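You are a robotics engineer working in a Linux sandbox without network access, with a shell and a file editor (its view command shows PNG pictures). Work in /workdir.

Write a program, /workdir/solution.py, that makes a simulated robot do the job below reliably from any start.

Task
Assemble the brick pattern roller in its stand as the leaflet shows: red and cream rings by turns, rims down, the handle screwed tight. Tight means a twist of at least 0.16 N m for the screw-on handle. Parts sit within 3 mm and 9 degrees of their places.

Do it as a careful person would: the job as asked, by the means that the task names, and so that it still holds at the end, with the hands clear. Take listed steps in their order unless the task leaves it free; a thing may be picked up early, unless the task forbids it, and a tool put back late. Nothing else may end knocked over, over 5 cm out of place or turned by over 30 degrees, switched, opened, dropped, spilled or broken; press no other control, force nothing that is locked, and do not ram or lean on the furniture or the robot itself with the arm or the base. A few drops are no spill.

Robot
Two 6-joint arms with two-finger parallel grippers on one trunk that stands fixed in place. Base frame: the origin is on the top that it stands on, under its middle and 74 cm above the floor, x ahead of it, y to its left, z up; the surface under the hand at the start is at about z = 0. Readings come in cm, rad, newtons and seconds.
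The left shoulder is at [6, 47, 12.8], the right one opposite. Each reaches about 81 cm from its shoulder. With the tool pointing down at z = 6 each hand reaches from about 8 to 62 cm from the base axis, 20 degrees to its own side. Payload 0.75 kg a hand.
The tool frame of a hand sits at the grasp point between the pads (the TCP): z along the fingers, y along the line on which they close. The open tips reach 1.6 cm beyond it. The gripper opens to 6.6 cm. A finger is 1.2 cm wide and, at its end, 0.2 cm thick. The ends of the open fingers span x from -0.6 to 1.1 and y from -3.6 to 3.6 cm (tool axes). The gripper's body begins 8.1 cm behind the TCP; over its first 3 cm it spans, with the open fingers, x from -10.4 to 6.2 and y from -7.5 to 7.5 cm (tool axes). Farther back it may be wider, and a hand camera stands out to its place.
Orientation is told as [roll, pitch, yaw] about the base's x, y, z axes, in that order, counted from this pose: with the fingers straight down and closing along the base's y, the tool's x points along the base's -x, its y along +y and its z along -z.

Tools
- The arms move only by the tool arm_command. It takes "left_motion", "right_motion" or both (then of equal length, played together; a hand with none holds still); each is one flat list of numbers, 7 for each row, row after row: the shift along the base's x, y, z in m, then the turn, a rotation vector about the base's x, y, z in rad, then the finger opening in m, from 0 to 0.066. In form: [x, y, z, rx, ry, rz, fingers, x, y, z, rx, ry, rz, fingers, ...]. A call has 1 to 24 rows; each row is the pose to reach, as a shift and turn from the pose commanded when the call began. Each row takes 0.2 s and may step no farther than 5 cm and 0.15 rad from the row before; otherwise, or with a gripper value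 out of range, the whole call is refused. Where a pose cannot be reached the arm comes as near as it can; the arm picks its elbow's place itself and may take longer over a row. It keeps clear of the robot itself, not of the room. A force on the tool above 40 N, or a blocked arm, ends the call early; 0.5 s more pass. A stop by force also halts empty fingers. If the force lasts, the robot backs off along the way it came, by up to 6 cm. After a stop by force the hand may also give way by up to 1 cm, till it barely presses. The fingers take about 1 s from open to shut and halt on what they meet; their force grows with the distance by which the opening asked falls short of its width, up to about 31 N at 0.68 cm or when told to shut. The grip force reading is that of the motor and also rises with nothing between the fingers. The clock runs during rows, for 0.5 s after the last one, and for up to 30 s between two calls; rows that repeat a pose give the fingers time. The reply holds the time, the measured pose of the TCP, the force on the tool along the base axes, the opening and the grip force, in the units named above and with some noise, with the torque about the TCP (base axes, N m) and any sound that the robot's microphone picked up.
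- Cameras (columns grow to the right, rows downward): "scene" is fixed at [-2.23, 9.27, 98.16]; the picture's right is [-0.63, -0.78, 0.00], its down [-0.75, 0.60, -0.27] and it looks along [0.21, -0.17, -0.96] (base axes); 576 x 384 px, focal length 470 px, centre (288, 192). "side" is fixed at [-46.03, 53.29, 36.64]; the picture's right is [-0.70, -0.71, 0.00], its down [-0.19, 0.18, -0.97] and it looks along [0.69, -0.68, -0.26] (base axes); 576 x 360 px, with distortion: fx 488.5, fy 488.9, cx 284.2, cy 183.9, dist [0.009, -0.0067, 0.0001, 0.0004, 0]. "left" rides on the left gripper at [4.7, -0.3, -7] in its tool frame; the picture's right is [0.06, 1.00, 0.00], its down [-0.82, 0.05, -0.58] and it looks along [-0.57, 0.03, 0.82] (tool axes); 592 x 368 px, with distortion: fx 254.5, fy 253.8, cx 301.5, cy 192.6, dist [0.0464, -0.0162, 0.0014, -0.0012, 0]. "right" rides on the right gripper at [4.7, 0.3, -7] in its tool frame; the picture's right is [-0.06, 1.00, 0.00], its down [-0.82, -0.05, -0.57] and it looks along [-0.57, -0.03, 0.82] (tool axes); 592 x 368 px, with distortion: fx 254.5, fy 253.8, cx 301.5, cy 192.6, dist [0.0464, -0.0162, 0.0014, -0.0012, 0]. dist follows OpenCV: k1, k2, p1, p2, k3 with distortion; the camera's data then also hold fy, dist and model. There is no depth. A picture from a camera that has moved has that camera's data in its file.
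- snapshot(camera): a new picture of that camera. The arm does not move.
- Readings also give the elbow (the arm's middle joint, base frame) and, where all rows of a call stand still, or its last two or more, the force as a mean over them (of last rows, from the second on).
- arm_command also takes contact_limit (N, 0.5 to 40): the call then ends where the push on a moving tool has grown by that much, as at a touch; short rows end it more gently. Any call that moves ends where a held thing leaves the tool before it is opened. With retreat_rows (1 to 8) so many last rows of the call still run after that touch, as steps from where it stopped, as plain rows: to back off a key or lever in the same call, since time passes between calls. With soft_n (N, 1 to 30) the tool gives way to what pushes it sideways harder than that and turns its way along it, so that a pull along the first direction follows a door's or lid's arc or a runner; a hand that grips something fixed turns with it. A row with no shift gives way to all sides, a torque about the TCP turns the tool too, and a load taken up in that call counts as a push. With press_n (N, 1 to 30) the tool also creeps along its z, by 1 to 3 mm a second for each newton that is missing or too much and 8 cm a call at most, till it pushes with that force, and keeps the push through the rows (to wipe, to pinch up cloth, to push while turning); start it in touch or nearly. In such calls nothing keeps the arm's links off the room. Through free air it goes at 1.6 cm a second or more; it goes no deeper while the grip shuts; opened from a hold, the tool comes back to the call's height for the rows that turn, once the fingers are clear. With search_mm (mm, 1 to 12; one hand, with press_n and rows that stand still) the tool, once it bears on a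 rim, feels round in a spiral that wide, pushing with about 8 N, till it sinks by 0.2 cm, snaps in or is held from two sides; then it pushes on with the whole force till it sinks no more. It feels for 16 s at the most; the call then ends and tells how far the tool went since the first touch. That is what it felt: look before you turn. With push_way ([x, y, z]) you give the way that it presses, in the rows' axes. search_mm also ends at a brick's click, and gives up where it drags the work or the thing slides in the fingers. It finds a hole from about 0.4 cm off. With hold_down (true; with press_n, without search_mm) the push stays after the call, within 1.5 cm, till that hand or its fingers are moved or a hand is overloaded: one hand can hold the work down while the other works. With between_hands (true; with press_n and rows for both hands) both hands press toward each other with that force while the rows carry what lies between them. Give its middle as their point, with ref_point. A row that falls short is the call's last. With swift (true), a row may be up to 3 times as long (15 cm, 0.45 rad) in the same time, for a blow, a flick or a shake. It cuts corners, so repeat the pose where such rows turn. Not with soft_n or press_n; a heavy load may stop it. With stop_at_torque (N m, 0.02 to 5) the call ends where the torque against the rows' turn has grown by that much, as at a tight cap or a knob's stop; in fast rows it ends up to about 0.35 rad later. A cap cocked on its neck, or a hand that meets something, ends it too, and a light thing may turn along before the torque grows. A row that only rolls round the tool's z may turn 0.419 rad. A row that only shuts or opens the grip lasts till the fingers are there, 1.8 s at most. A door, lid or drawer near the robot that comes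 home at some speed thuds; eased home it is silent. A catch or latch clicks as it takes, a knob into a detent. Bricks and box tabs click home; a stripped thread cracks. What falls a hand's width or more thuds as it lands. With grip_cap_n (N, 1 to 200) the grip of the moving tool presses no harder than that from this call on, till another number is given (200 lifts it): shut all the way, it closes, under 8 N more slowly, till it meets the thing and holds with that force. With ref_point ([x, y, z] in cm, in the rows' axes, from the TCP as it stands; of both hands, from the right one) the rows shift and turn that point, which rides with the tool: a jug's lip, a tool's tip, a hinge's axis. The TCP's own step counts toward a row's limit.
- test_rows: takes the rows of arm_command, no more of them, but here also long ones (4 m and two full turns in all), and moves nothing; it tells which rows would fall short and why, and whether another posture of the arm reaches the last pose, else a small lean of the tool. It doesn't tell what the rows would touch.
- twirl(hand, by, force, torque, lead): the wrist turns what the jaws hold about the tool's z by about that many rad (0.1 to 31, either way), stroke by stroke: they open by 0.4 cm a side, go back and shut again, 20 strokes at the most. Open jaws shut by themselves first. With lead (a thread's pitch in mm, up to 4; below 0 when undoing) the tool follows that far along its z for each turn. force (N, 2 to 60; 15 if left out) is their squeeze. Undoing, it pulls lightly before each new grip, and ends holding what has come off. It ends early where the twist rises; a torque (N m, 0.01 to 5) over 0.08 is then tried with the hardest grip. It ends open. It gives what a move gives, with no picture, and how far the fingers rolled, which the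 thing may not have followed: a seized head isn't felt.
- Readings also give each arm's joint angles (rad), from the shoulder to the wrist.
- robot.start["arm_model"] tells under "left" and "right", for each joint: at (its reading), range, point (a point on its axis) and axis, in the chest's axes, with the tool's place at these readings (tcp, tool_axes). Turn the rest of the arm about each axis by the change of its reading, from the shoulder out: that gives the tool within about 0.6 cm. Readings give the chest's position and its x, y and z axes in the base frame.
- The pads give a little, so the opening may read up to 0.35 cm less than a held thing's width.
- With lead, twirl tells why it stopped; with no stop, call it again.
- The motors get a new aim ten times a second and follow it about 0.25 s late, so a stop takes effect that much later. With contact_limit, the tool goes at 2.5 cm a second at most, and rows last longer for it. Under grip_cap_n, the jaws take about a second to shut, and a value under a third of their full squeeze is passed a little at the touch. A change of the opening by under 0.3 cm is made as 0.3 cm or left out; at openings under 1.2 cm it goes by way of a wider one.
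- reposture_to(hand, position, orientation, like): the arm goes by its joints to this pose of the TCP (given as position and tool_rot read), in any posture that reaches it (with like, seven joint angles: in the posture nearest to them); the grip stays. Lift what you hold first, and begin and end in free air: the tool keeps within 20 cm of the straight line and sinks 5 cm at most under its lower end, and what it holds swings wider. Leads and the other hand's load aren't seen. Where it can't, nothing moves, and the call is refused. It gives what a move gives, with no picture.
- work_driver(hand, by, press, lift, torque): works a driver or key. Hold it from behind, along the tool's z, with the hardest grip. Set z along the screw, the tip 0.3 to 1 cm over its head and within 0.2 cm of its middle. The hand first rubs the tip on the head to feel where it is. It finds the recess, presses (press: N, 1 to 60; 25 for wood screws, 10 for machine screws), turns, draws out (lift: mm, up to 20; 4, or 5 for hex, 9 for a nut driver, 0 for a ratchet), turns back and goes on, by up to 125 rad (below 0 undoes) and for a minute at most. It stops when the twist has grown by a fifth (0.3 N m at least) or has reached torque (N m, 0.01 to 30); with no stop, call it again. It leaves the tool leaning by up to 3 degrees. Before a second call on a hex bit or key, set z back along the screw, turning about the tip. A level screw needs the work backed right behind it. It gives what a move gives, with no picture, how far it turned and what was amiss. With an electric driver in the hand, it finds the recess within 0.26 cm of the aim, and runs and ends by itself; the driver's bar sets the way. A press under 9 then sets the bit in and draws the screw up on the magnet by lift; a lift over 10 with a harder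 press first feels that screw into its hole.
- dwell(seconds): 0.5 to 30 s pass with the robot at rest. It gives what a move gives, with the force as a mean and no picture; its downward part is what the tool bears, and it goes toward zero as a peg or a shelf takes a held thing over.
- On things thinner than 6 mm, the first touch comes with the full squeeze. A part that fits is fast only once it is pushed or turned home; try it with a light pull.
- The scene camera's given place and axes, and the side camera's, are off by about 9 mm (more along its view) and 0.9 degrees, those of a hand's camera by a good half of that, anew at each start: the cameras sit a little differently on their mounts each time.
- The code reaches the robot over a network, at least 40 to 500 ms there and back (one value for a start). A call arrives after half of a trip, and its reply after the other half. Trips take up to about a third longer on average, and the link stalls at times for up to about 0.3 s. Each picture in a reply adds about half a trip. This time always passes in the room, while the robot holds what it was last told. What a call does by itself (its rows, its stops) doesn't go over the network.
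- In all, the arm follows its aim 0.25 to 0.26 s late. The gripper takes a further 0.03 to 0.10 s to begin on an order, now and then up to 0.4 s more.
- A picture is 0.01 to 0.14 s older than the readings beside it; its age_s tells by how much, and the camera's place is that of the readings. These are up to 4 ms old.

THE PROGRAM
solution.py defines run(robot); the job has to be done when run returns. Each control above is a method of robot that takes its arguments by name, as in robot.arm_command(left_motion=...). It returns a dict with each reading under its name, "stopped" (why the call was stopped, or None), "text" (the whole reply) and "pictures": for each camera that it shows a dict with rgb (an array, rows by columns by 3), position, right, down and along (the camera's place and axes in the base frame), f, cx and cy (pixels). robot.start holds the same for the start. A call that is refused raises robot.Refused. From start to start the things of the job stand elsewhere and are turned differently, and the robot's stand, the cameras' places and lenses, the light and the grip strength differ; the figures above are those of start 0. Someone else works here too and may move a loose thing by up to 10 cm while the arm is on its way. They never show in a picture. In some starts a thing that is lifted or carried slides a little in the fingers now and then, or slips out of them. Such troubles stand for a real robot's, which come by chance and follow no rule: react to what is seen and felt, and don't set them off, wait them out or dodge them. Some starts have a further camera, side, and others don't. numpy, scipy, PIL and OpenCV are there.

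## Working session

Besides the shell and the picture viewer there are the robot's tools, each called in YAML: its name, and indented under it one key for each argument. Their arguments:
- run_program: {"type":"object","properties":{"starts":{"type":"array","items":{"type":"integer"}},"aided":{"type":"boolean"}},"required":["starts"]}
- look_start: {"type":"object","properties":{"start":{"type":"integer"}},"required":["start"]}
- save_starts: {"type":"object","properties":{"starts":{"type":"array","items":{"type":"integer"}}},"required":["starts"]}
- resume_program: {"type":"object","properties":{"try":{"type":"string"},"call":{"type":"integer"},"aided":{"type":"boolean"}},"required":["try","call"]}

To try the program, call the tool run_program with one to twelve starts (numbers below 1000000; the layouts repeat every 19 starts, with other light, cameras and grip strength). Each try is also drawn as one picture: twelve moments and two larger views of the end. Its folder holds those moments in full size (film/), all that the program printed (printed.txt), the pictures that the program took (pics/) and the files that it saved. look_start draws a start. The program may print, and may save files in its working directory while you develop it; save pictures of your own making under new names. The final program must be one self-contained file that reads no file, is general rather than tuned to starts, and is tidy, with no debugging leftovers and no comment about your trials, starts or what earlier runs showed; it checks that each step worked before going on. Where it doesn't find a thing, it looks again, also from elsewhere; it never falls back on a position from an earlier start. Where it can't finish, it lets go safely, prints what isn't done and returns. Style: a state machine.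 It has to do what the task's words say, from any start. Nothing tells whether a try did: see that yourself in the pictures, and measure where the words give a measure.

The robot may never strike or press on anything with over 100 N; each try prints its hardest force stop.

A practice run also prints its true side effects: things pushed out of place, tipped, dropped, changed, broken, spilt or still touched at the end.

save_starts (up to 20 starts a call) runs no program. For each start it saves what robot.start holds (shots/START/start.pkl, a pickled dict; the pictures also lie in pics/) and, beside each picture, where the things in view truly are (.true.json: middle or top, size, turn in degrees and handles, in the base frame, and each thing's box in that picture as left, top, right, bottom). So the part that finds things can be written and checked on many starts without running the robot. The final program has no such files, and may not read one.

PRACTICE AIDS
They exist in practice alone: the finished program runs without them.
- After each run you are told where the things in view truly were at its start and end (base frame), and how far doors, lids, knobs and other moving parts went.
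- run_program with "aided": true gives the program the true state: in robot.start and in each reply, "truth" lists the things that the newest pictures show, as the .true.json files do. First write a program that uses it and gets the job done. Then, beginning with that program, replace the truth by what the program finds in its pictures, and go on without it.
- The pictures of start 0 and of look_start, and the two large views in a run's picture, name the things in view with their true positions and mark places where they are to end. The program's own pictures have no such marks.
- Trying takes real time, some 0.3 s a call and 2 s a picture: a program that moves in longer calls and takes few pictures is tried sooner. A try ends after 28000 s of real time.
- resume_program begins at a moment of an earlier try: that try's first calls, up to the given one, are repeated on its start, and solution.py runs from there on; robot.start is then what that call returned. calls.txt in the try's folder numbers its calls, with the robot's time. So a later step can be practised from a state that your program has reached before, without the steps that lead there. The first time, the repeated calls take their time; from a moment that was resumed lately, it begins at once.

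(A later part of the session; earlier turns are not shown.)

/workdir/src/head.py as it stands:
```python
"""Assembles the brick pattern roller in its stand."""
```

```bash
cd /workdir && grep -v "  mark" runs/013_start120/log.txt | cut -c1-900 | grep -v "^[0-9]* \(board\|stand\)"; grep "truth\|TEXT\|real" runs/013_start3/log.txt
```

```text
1     miss left [ 2.  2. -1. -2. -3. -0.] bias [0. 0. 0. 0. 0. 0.]
4 waist limit 1.33 left hand would fall short: row 12, 13, 14, 15, 16, 17, 18, 19, 20, 21, 22, 23, 24 (row 12: the arm would meet the robot's body; short by 0.6 cm and 0.035 rad; no clear posture reaches the last pose f
5     miss right [ 0.  7. -6.  0.  4.  2.] bias [0. 0. 0. 0. 0. 0.]
8 waist limit 1.33 right hand would fall short: row 12, 13, 14, 15, 16, 17, 18, 19, 20, 21, 22, 23, 24 (row 12: the arm would meet the robot's body; short by 0.7 cm and 0.035 rad; no clear posture reaches the last pose 
8 leaflet [(2.33, ([44.022, -2.927, 11.412])), (1.47, ([62.64 , -0.151, 13.465])), (1.13, ([ 53.459, -11.394,  12.729])), (1.06, ([ 60.018, -36.183,  13.347]))]
8 travel left height 0 margin 0.00 least 2.51 [ 1.269 -0.222  1.885 -0.     1.479  0.012]
12     miss left [-4. 11. 10.  0. -4. -0.] bias [0. 0. 0. 0. 0. 0.]
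12 travel left height 0 margin 0.00 least 2.11 [1.205 0.183 1.362 0.15  1.797 0.902]
16     miss left [ 1.  4.  2.  0.  3. -2.] bias [ 3. -7. -6.  0.  3.  0.]
16 travel left height 0 margin 0.00 least 3.27 [ 0.894 -0.01   1.634  0.002  1.618  0.025]
19     miss left [ 0.  6. -2.  0.  8. -3.] bias [ 2. -9. -7. -0.  1.  1.]
19 travel left height 0 margin 0.00 least 0.59 [ 0.742  0.094  1.611  0.351  1.536 -1.455]
24     miss left [ 4.  0. -3. -7. -5.  8.] bias [  2. -13.  -6.  -0.  -4.   3.]
24 travel left height 0 margin 0.00 least 0.33 [ 1.367 -0.029  1.642 -0.005  1.328  0.026]
27     miss left [ -5.  -1.   7.  11.  -0. -11.] bias [ -0. -13.  -5.   4.  -1.  -2.]
27 travel left height 0 margin 0.00 least 3.37 [ 1.298  0.345  1.14  -0.05   1.655 -0.746]
30     miss left [ 5. -4.  7. -3. -8.  5.] bias [  3. -13.  -9.  -3.  -1.   5.]
30 travel left height 0 margin 0.00 least 3.12 [1.13  0.477 0.939 0.279 1.965 0.485]
35     miss left [ 0.  4. -6. -1.  1. -2.] bias [ -1. -10. -13.  -1.   4.   1.]
35 travel left height 0 margin 0.00 least 3.85 [ 0.25 -0.75  2.    0.    1.5   0.25]
40     miss left [  2. -13.  -5.  -1.   9.   1.] bias [ -1. -13. -10.  -0.   3.   2.]
40 travel right height 0 margin 0.00 least 2.50 [ 1.143 -0.414  2.053  0.     1.503  0.016]
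43     miss right [-2. 11.  8.  2.  1.  0.] bias [0. 0. 0. 0. 0. 0.]
43 travel right height 0 margin 0.00 least 2.05 [ 0.858 -0.034  1.663  0.04   1.732 -1.187]
47     miss right [ 1.  4.  3.  2. -3.  0.] bias [ 1. -7. -5. -1. -1. -0.]
47 travel right height 0 margin 0.00 least 2.56 [ 0.764 -0.139  1.777  0.001  1.604  0.012]
51     miss right [ 2.  3.  1. -6.  2.  2.] bias [ 1. -9. -7. -3.  1. -0.]
51 travel right height 0 margin 0.00 least 1.44 [ 1.185 -0.284  1.971  0.155  1.359  0.862]
54     miss right [ 0. -0. -2.  0.  6. -4.] bias [ -1. -11.  -8.   1.  -0.  -1.]
54 travel right height 0 margin 0.00 least 1.10 [ 1.308 -0.662  2.308 -0.013  1.096  0.033]
58     miss right [-6. -8.  1.  3. -3.  2.] bias [ -1. -10.  -7.   1.  -4.   1.]
58 travel right height 0 margin 0.00 least 1.30 [1.071 0.024 1.583 0.294 1.597 0.492]
61     miss right [ 2.  9.  1. -2. -3. -2.] bias [ 3. -6. -7. -1. -2. -0.]
61 travel right height 0 margin 0.00 least 3.24 [ 1.179  0.085  1.478 -0.059  1.777 -0.645]
65     miss right [ 2.  5. -2. -1.  0.  2.] bias [  2. -12.  -7.  -0.  -0.   1.]
65 travel right height 0 margin 0.00 least 4.41 [ 0.25 -0.75  2.    0.    1.5   0.25]
71     miss right [  2. -19.   5.  -0.  -2.  -1.] bias [  1. -15.  -6.   1.  -1.  -0.]
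71 calibration [0.46  1.13  1.708 5.313 0.455 4.949 8.005 0.253 2.379 7.086 0.223 2.061 5.29  5.979 0.442 1.741 1.984 7.073 0.307 1.138 5.878 0.392 1.501 0.837 5.545 0.296 1.327 4.234 4.752 0.631 1.626 3.568 5.865 0.51  2.185 6.783 0.743 0.887 2.409 4.602 0.801 1.513 5.573 4.881 0.61  0.881 0.869 5.493 0.496 1.046 1.286 3.734] [ 0.034  0.013 -0.017 -0.074 -0.025  0.007  0.29   0.08   0.001  0.005  0.008 -0.008 -0.019  0.018 -0.011  0.028  0.028  0.04   0.051 -0.311  0.147 -0.007 -0.003  0.002  2.394 -1.13  -0.177 -0.001  0.     0.016  2.098 -0.592 -0.217  0.001  0.    -0.002  2.783 -1.117  0.257 -0.     0.    -0.013]
71 leaflet [(2.11, ([45.807, -3.733, 13.305])), (1.77, ([45.85 , 10.688, 13.202])), (1.54, ([ 45.779, -15.017,  13.451])), (1.1, ([46.52 , 28.058, 12.784]))]
71 holder [0.38, 0.11, 0.17, 0.13]
71 axle [(1.22, 0.47, ([ 33.885, -18.052,   0.692]), 46), (0.88, 0.35, ([ 36.467, -21.747,   2.69 ]), 100), (0.89, 0.29, ([ 35.762, -17.687,  -0.234]), 6), (0.83, 0.26, ([ 33.439, -21.153,   2.153]), 100)]
71 end disc [(1.33, 0.53, ([ 25.536, -18.979,   0.614]), 2), (1.24, 0.5, ([ 33.125, -24.962,   0.353]), 15), (1.04, 0.52, ([ 6.595, 39.156,  0.239]), 2), (0.96, 0.49, ([ 8.791, 40.136, -0.095]), 1), (0.76, 0.36, ([ 13.646, -42.925,   0.215]), 14)]
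71 red ring [(1.46, 0.61, ([18.68 , 24.709,  0.839]), 1), (1.43, 0.59, ([ 8.252, 12.616,  0.675]), 2), (1.46, 0.6, ([18.676, 24.706,  0.843]), 1), (1.18, 0.45, ([ 6.773, 21.418,  0.252]), 16), (1.1, 0.44, ([ 6.67 , 22.501, -0.001]), 10), (0.97, 0.34, ([ 7.815, 14.235, -0.603]), 2)]
71 cream ring [(1.46, 0.55, ([18.35 , 12.552,  0.826]), 2), (1.38, 0.52, ([30.972, 12.69 ,  0.676]), 3), (1.46, 0.6, ([28.242, 20.964,  0.794]), 1), (1.38, 0.52, ([30.974, 12.693,  0.672]), 3), (0.81, 0.32, ([56.065,  2.234, -0.046]), 16), (0.65, 0.24, ([ 7.31 , 31.714,  0.204]), 8)]
71 handle [(1.0, 0.34, ([ 38.924, -17.068,   2.454]), 94), (0.9, 0.23, ([ 23.44 , -31.439,   1.916]), 77), (0.94, 0.33, ([ 10.266, -31.133,   3.506]), 111), (0.8, 0.26, ([ 13.071, -31.042,   3.075]), 104)]
71   truth board [ 19.463 -23.477   0.222] err [-0.04  0.02 -1.68] yaw err -0.6 tilt 0.0/0
71   truth board [19.713 16.558  0.185] err [ 0.21  0.06 -0.22] yaw err -0.5 tilt 0.1/0
71   truth stand [17.77  -5.74   2.755] err [ 0.37 -0.24  0.26] yaw err -0.4 tilt 0.0/0
71   truth leaflet [45.807 -3.733 13.305] err [-1.79 -0.23  0.01] yaw err -0.1 tilt 59.6/0
71   truth axle [ 39.177 -18.187   5.72 ] err [ 0.18 -0.09 -0.38] yaw err -1.7 tilt 46.5/43
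71   truth end disc [ 25.522 -18.978   1.064] err [ 0.02  0.02 -0.24] yaw err -1.4 tilt 1.8/0
71   truth end disc [ 33.239 -24.969   0.788] err [ 0.04 -0.07 -0.31] yaw err -2.9 tilt 14.7/15
71   truth red ring [18.675 24.696  1.389] err [ 0.27 -0.   -0.01] yaw err 2.3 tilt 1.5/0
71   truth red ring [ 8.235 12.614  1.224] err [ 0.24  0.11 -0.18] yaw err -1.2 tilt 1.8/0
71   truth red ring [ 6.692 21.542  0.782] err [ 0.49 -0.06 -0.52] yaw err -0.9 tilt 15.7/19
71   truth cream ring [18.37  12.546  1.375] err [ 0.17  0.05 -0.02] yaw err 0.5 tilt 2.2/0
71   truth cream ring [28.238 20.953  1.344] err [ 0.24 -0.05 -0.06] yaw err -1.6 tilt 1.2/0
71   truth cream ring [30.998 12.695  1.226] err [ 0.2  -0.1  -0.17] yaw err -0.4 tilt 2.7/0
71   truth handle [ 36.235 -17.616   2.278] err [24.73 10.38 -1.32] yaw err -3.6 tilt 93.7/0
71 real time 57 cpu 29
61   truth board [ 14.393 -18.34    0.315] err [-0.11  0.16 -1.59] yaw err -0.2 tilt 0.1/0
61   truth board [14.463 21.713  0.346] err [-0.04  0.21 -0.05] yaw err -0.1 tilt 0.1/0
61   truth stand [14.688  3.98   2.561] err [0.29 0.18 0.06] yaw err -0.3 tilt 0.0/0
61   truth leaflet [37.621  2.514 13.73 ] err [-2.48  0.11  0.43] yaw err -0.4 tilt 61.3/0
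61   truth axle [ 21.71  -36.55    1.682] err [  1.21 -14.05  -6.62] yaw err -6.4 tilt 89.3/0
61   truth end disc [ 20.404 -13.813   1.118] err [-0.1   0.19 -0.18] yaw err 1.6 tilt 0.1/0
61   truth end disc [  6.314 -13.779   1.107] err [-0.19  0.22 -0.19] yaw err -1.0 tilt 0.8/0
61   truth red ring [13.979 31.13   1.184] err [-0.12  0.23 -0.22] yaw err -0.3 tilt 2.2/0
61   truth red ring [ 6.649 24.326  1.301] err [-0.05  0.23 -0.1 ] yaw err -2.3 tilt 1.6/0
61   truth red ring [ 5.931 17.209  1.294] err [-0.07  0.21 -0.11] yaw err -0.8 tilt 0.6/0
61   truth cream ring [14.405 17.168  1.276] err [-0.1   0.17 -0.12] yaw err -4.8 tilt 1.7/0
61   truth cream ring [22.705 21.68   1.274] err [-0.09  0.18 -0.13] yaw err -1.7 tilt 1.1/0
61   truth cream ring [27.804 32.1    1.06 ] err [ 0.    0.2  -0.04] yaw err -8.6 tilt 13.1/15
61   truth handle [  6.36  -22.834   3.3  ] err [-0.14  0.17 -0.3 ] yaw err -0.0 tilt 1.3/0
61 real time 53 cpu 28
```

```bash
cd /workdir && wc -l src/*.py && cat build.py
```

```text
  186 src/arm.py
  122 src/geom.py
    1 src/head.py
   53 src/job.py
   49 src/kinds.py
   56 src/kinematics.py
  113 src/shapes.py
  172 src/survey.py
  178 src/vision.py
  143 src/world.py
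 1073 total
import sys,re
mods=['geom','shapes','vision','kinds','kinematics','arm','world','survey','job']
final='final' in sys.argv
parts=[open('/workdir/src/head.py').read().strip()]
for m in mods:
    lines=[l for l in open(f'/workdir/src/{m}.py').read().split('\n') if not re.match(r'from (%s) import'%'|'.join(mods),l)]
    if final: lines=[l for l in lines if not l.rstrip().endswith('# DEV')]
    parts.append('\n'.join(lines).strip())
s=parts[0]+'\n'+'\n\n\n'.join(parts[1:])+'\n'
s=re.sub(r'\n{4,}','\n\n\n',s)
if not final: s+=open('/workdir/devtail.py').read()
open('/workdir/solution.py','w').write(s)
compile(s,'solution.py','exec'); print(s.count('\n'),'lines')
```

```bash
cd /workdir && cat src/geom.py src/shapes.py src/kinds.py
```

```text
import re

import cv2
import numpy as np
from scipy.optimize import least_squares
from scipy.spatial.transform import Rotation

UP = np.array([0.0, 0.0, 1.0])
DOWNWARD = np.diag([-1.0, 1.0, -1.0])
QUARTER = np.pi / 2


def rot(vector):
    """Rotation matrix of a rotation vector (or a stack of them)."""
    return Rotation.from_rotvec(np.array(vector, float)).as_matrix()


def about(axis, angle):
    """Rotation (or a stack of them) about the x, y or z axis, given as 0, 1 or 2."""
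    matrix, i, j = np.tile(np.eye(3), np.shape(angle) + (1, 1)), (axis + 1) % 3, (axis + 2) % 3
    matrix[..., i, i] = matrix[..., j, j] = np.cos(angle)
    matrix[..., j, i], matrix[..., i, j] = np.sin(angle), -np.sin(angle)
    return matrix


def about_y(angle):
    return about(1, angle)


def about_z(angle):
    return about(2, angle)


def combinations(*values):
    """One flat array for each list of values, which together run through all their combinations."""
    return [v.ravel() for v in np.meshgrid(*values, indexing="ij")]


def rotvec(matrix):
    """Rotation vector of a rotation matrix."""
    return Rotation.from_matrix(matrix[..., :3, :3]).as_rotvec()


def log(*a): pass  # DEV


def frame(position=(0, 0, 0), rotation=None):
    """A 4 x 4 pose (or a stack of them) from a position (cm) and a rotation matrix."""
    pose = np.tile(np.eye(4), np.shape(position)[:-1] + (1, 1))
    pose[..., :3, 3] = position
    if rotation is not None:
        pose[..., :3, :3] = rotation[..., :3, :3]
    return pose


def upright(x, y, z, yaw):
    return frame(np.stack(np.broadcast_arrays(x, y, z, yaw)[:3], -1), about_z(yaw))


def raised(pose, height):
    return frame((0, 0, height)) @ pose


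def inv(pose):
    return np.linalg.inv(pose)


def carry(pose, points):
    return np.asarray(points, float) @ np.swapaxes(pose[..., :3, :3], -1, -2) + pose[..., None, :3, 3]


def nudge(pose, step):
    """The pose, shifted by step[:3] and turned by step[3:] in its own axes."""
    return pose @ frame(step[..., :3], rot(step[..., 3:]))


def step_between(a, b):
    """The step that nudges pose a into pose b."""
    d = inv(a) @ b
    return np.concatenate([d[..., :3, 3], rotvec(d)], -1)


def unit(vector):
    return np.asarray(vector, float) / (np.linalg.norm(vector) + 1e-12)


def skew(v):
    return np.array([[0, -v[2], v[1]], [v[2], 0, -v[0]], [-v[1], v[0], 0]])


def adjoint(pose):
    """Maps a step of a frame, placed at pose in a parent, to the same motion as a step of the parent."""
    r = pose[:3, :3]
    return np.block([[r, skew(pose[:3, 3]) @ r], [np.zeros((3, 3)), r]])


def norm(vectors):
    return np.linalg.norm(vectors, axis=-1)


def apart(a, b):
    """Distance between the origins of two poses."""
    return norm(a[..., :3, 3] - b[..., :3, 3])


def wrap(angle, period=2 * np.pi):
    return (angle + period / 2) % period - period / 2


def yaw_of(pose):
    return np.arctan2(pose[1, 0] - pose[0, 1], pose[0, 0] + pose[1, 1])


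def tilt_of(pose):
    return np.arccos(np.clip(pose[2, 2], -1, 1))


def axes_from(z, x):
    """Rotation with the given z axis and an x axis as near to x as can be."""
    z = unit(z)
    y = unit(np.cross(z, x))
    return np.column_stack([np.cross(y, z), y, z])
from geom import *

SQUARE, ROUND = "square", "round"


class Shape:
    """The edges of a part that is built of square and round pieces along its z axis.

    A piece is (kind, profile); a profile runs through (half width, z) points with the material on its
    left: outward along the bottom, up the side, inward along the top and down into a hole. A third
    number gives the weight of the edge at that point.
    """

    def __init__(self, pieces, spacing=0.2, aspect=1.0):
        self.rows, self.cylinders, self.solids, self.spacing = [], [], [], spacing
        self.stretch = np.array([aspect, 1.0, 1.0])
        for kind, profile in pieces:
            self._add_piece(kind, [(p + (1.0,))[:3] for p in profile])
        rows = np.vstack(self.rows)
        self.points, self.tangents = rows[:, :3] * self.stretch, rows[:, 3:6]
        self.normals, self.weights = (rows[:, 6:9], rows[:, 9:12]), rows[:, 12]
        self.low, self.high = self.points.min(0), self.points.max(0)

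    def _add_piece(self, kind, profile):
        normals = [unit((b[1] - a[1], a[0] - b[0])) for a, b in zip(profile, profile[1:])]
        for (half, z, weight), before, after in zip(profile[1:], normals, normals[1:] + normals[-1:]):
            if half > 0 and weight > 0:
                self._add_rim(kind, half, z, before, after, weight)
        for a, b, normal in zip(profile, profile[1:], normals):
            if b[1] <= a[1]:
                continue
            self.solids.append((kind, min(a[0], b[0]) - 0.03, a[1] + 0.02, b[1] - 0.02))
            if kind == ROUND:
                self.cylinders.append((a[0], b[0], a[1], b[1]))
                continue
            for turn in (rot((0, 0, k * np.pi / 2)) for k in range(4)):
                ends = [turn @ (p[0], p[0], p[1]) for p in (a, b)]
                self._add_line(*ends, turn @ (normal[0], 0, normal[1]), turn @ (0, normal[0], normal[1]), 1.0)

    def _add_rim(self, kind, half, z, before, after, weight):
        if kind == SQUARE:
            for turn in (rot((0, 0, k * np.pi / 2)) for k in range(4)):
                self._add_line(turn @ (half, -half, z), turn @ (half, half, z),
                               turn @ (before[0], 0, before[1]), turn @ (after[0], 0, after[1]), weight)
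            return
        angles = np.linspace(0, 2 * np.pi, max(12, int(2 * np.pi * half / self.spacing)), endpoint=False)
        c, s, one = np.cos(angles), np.sin(angles), np.ones_like(angles)
        self.rows.append(np.column_stack([
            half * c, half * s, z * one, -s, c, 0 * one, before[0] * c, before[0] * s, before[1] * one,
            after[0] * c, after[0] * s, after[1] * one, weight * one]))

    def _add_line(self, a, b, first, second, weight):
        count = int(np.linalg.norm(b - a) / self.spacing)
        if count:
            share = ((np.arange(count) + 0.75) / (count + 0.5))[:, None]
            rest = np.tile(np.r_[unit(b - a), first, second, weight], (count, 1))
            self.rows.append(np.hstack([a + share * (b - a), rest]))

    def hides(self, points, eye, margin=0.0):
        """Which of the points (in the shape's frame) the shape covers, seen from eye."""
        points = points / self.stretch
        rays = eye / self.stretch - points
        rays[np.abs(rays) < 1e-9] = 1e-9
        hidden = np.zeros(len(points), bool)
        for kind, half, z0, z1 in self.solids:
            half += margin
            cuts = (np.array([[z0 - margin], [z1 + margin]]) - points[:, 2]) / rays[:, 2]
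            near, far = np.maximum(cuts.min(0), 0), np.minimum(cuts.max(0), 1)
            if kind == SQUARE:
                for k in (0, 1):
                    cuts = (np.array([[-half], [half]]) - points[:, k]) / rays[:, k]
                    near, far = np.maximum(near, cuts.min(0)), np.minimum(far, cuts.max(0))
            else:
                a = (rays[:, :2] ** 2).sum(1)
                middle = -(rays[:, :2] * points[:, :2]).sum(1) / a
                room = middle ** 2 - ((points[:, :2] ** 2).sum(1) - half ** 2) / a
                reach = np.sqrt(np.maximum(room, 0))
                near, far = np.maximum(near, middle - reach), np.minimum(far, middle + reach)
            hidden |= far > near + 1e-6
        return hidden

    def distance(self, points):
        """How far each point (in the shape's frame) lies outside the shape."""
        result = np.full(points.shape[:-1], np.inf)
        x, y, z = np.abs(points[..., 0]), np.abs(points[..., 1]), points[..., 2]
        for kind, half, z0, z1 in self.solids:
            gaps = [x - half * self.stretch[0], y - half] if kind == SQUARE else [np.hypot(x, y) - half]
            gaps = np.array(gaps + [np.maximum(z0 - z, z - z1)])
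            result = np.minimum(result, np.linalg.norm(np.maximum(gaps, 0), axis=0) + np.minimum(gaps.max(0), 0))
        return result

    def outline(self, eye):
        """Points, tangents and weights of the edges that show from eye (in the shape's frame)."""
        rays = eye - self.points
        rays /= np.linalg.norm(rays, axis=1)[:, None]
        facing = np.maximum(*((rays * n).sum(1) for n in self.normals)) > 0.05
        points, tangents, weights = [self.points[facing]], [self.tangents[facing]], [self.weights[facing]]
        distance, bearing = np.hypot(eye[0], eye[1]), np.arctan2(eye[1], eye[0])
        for r0, r1, z0, z1 in self.cylinders:
            count = int((z1 - z0) / self.spacing)
            if not count or distance < 1.3 * max(r0, r1):
                continue
            share = (np.arange(count) + 0.5) / count
            radius = r0 + share * (r1 - r0)
            for side in (-1, 1):
                angle = bearing + side * np.arccos(r0 / distance)
                points.append(np.column_stack([radius * np.cos(angle), radius * np.sin(angle),
                                               z0 + share * (z1 - z0)]))
                tangents.append(np.tile(UP, (count, 1)))
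                weights.append(np.ones(count))
        points, tangents, weights = np.vstack(points), np.vstack(tangents), np.concatenate(weights)
        seen = ~self.hides(points, eye)
        return points[seen], tangents[seen], weights[seen]
from vision import *


class Kind:
    """What a sort of thing looks like. Its frame has z along its axis, from its foot; sizes are in cm."""

    def __init__(self, name, height, radius, shape, *pattern):
        self.name, self.height, self.radius, self.shape, self.pattern = name, height, radius, shape, Pattern(*pattern)


def washer(name, colour, height, radius, rim):
    side = [(0, 0), (rim, 0), (rim, 0.12, 0), (radius, 0.12, 0)] if rim > radius else [(0, 0), (radius, 0)]
    shape = Shape([(ROUND, side + [(radius, height), (0, height)]),
                   (SQUARE, [(1.2, height), (0.81, height), (0.73, height - 0.015, 0)])])
    return Kind(name, height, rim, shape, loop_rows(radius - height / 2, height / 2, 0.57 * height, 0.6, colour, 12),
                loop_rows(0.9, height, 0, 0.5, colour, 4, -1))


RED_RING = washer("red ring", RED, 1.1, 2.27, 2.37)
CREAM_RING = washer("cream ring", CREAM, 1.1, 2.27, 2.37)
DISC = washer("end disc", BLACK, 0.9, 2.41, 2.41)
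WASHERS = (RED_RING, CREAM_RING, DISC)

SOCKET_FLOOR, SOCKET_TOP, BOARD_TOP = 1.0, 5.0, 0.8
COLLAR_TOP, SHAFT_TOP, STUD_FOOT = 5.5, 13.5, 13.75

STAND = Kind("stand", SOCKET_TOP, 9.2, Shape([(SQUARE, [
    (0, 0), (6.5, 0, 0.3), (6.5, 1.1), (2.03, 1.1, 0.3), (2.03, SOCKET_TOP), (1.28, SOCKET_TOP),
    (1.1, SOCKET_TOP - 0.015, 0)])], 0.3),
    plate_rows(5.95, 5.95, 0.55, 0.6, 2.0, GREEN, 6))
AXLE = Kind("axle", 14.6, 1.5, Shape([
    (SQUARE, [(0, 0), (1.05, 0), (1.05, 5.0, 0)]),
    (ROUND, [(0, 5.0), (1.5, 5.0), (1.5, COLLAR_TOP), (0, COLLAR_TOP)]),
    (SQUARE, [(0, COLLAR_TOP), (0.7, COLLAR_TOP, 0), (0.7, SHAFT_TOP), (0.48, STUD_FOOT), (0, STUD_FOOT)]),
    (ROUND, [(0, STUD_FOOT), (0.38, STUD_FOOT, 0), (0.38, 14.6), (0, 14.6)])]),
    rod_rows(0.0, 5.0, 1.15, WOOD, 4), rod_rows(5.5, 13.6, 0.8, STEEL, 6))
HANDLE = Kind("handle", 5.5, 1.42, Shape([
    (ROUND, [(0, 0), (1.3, 0), (1.3, 1.02), (0, 1.02)]),
    (SQUARE, [(0, 1.02), (1.0, 1.02), (1.0, 5.5), (0, 5.5)])]),
    rod_rows(1.2, 5.5, 1.15, WOOD, 3), rod_rows(0.0, 1.0, 1.3, STEEL, 1), loop_rows(0.4, 5.0, 0.8, 0.8, WOOD, 4))
BOARD = Kind("board", BOARD_TOP, 16.1, Shape([(SQUARE, [(0, 0), (9.5, 0, 0.3), (9.5, BOARD_TOP), (0, BOARD_TOP)])],
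                                             0.4, 26 / 19),
             plate_rows(12.6, 9.1, 0.4, 0.45, 2.5, WOOD, 8))
HOLDER = Kind("holder", 3.8, 3.3, Shape([(SQUARE, [(0, BOARD_TOP), (2.29, BOARD_TOP), (2.29, 3.8), (0, 3.8)])], 0.3),
              rod_rows(BOARD_TOP, 3.8, 2.5, WOOD, 2))
HOLDER_ON_BOARD = frame((6, -4, 0))
LEAFLET = Kind("leaflet", 0.0, 26.0, Shape([(SQUARE, [(0, -0.6), (15.2, -0.6, 0), (15.2, 0), (0, 0)])], 0.5, 21 / 15.2),
               plate_rows(21, 15.2, 0, 0, 0.7, WHITE, 10))
LEAFLET_ON_TABLE = frame((7.6, 0, 13.3), axes_from((-0.866, 0, 0.5), (0, -1, 0)))
```

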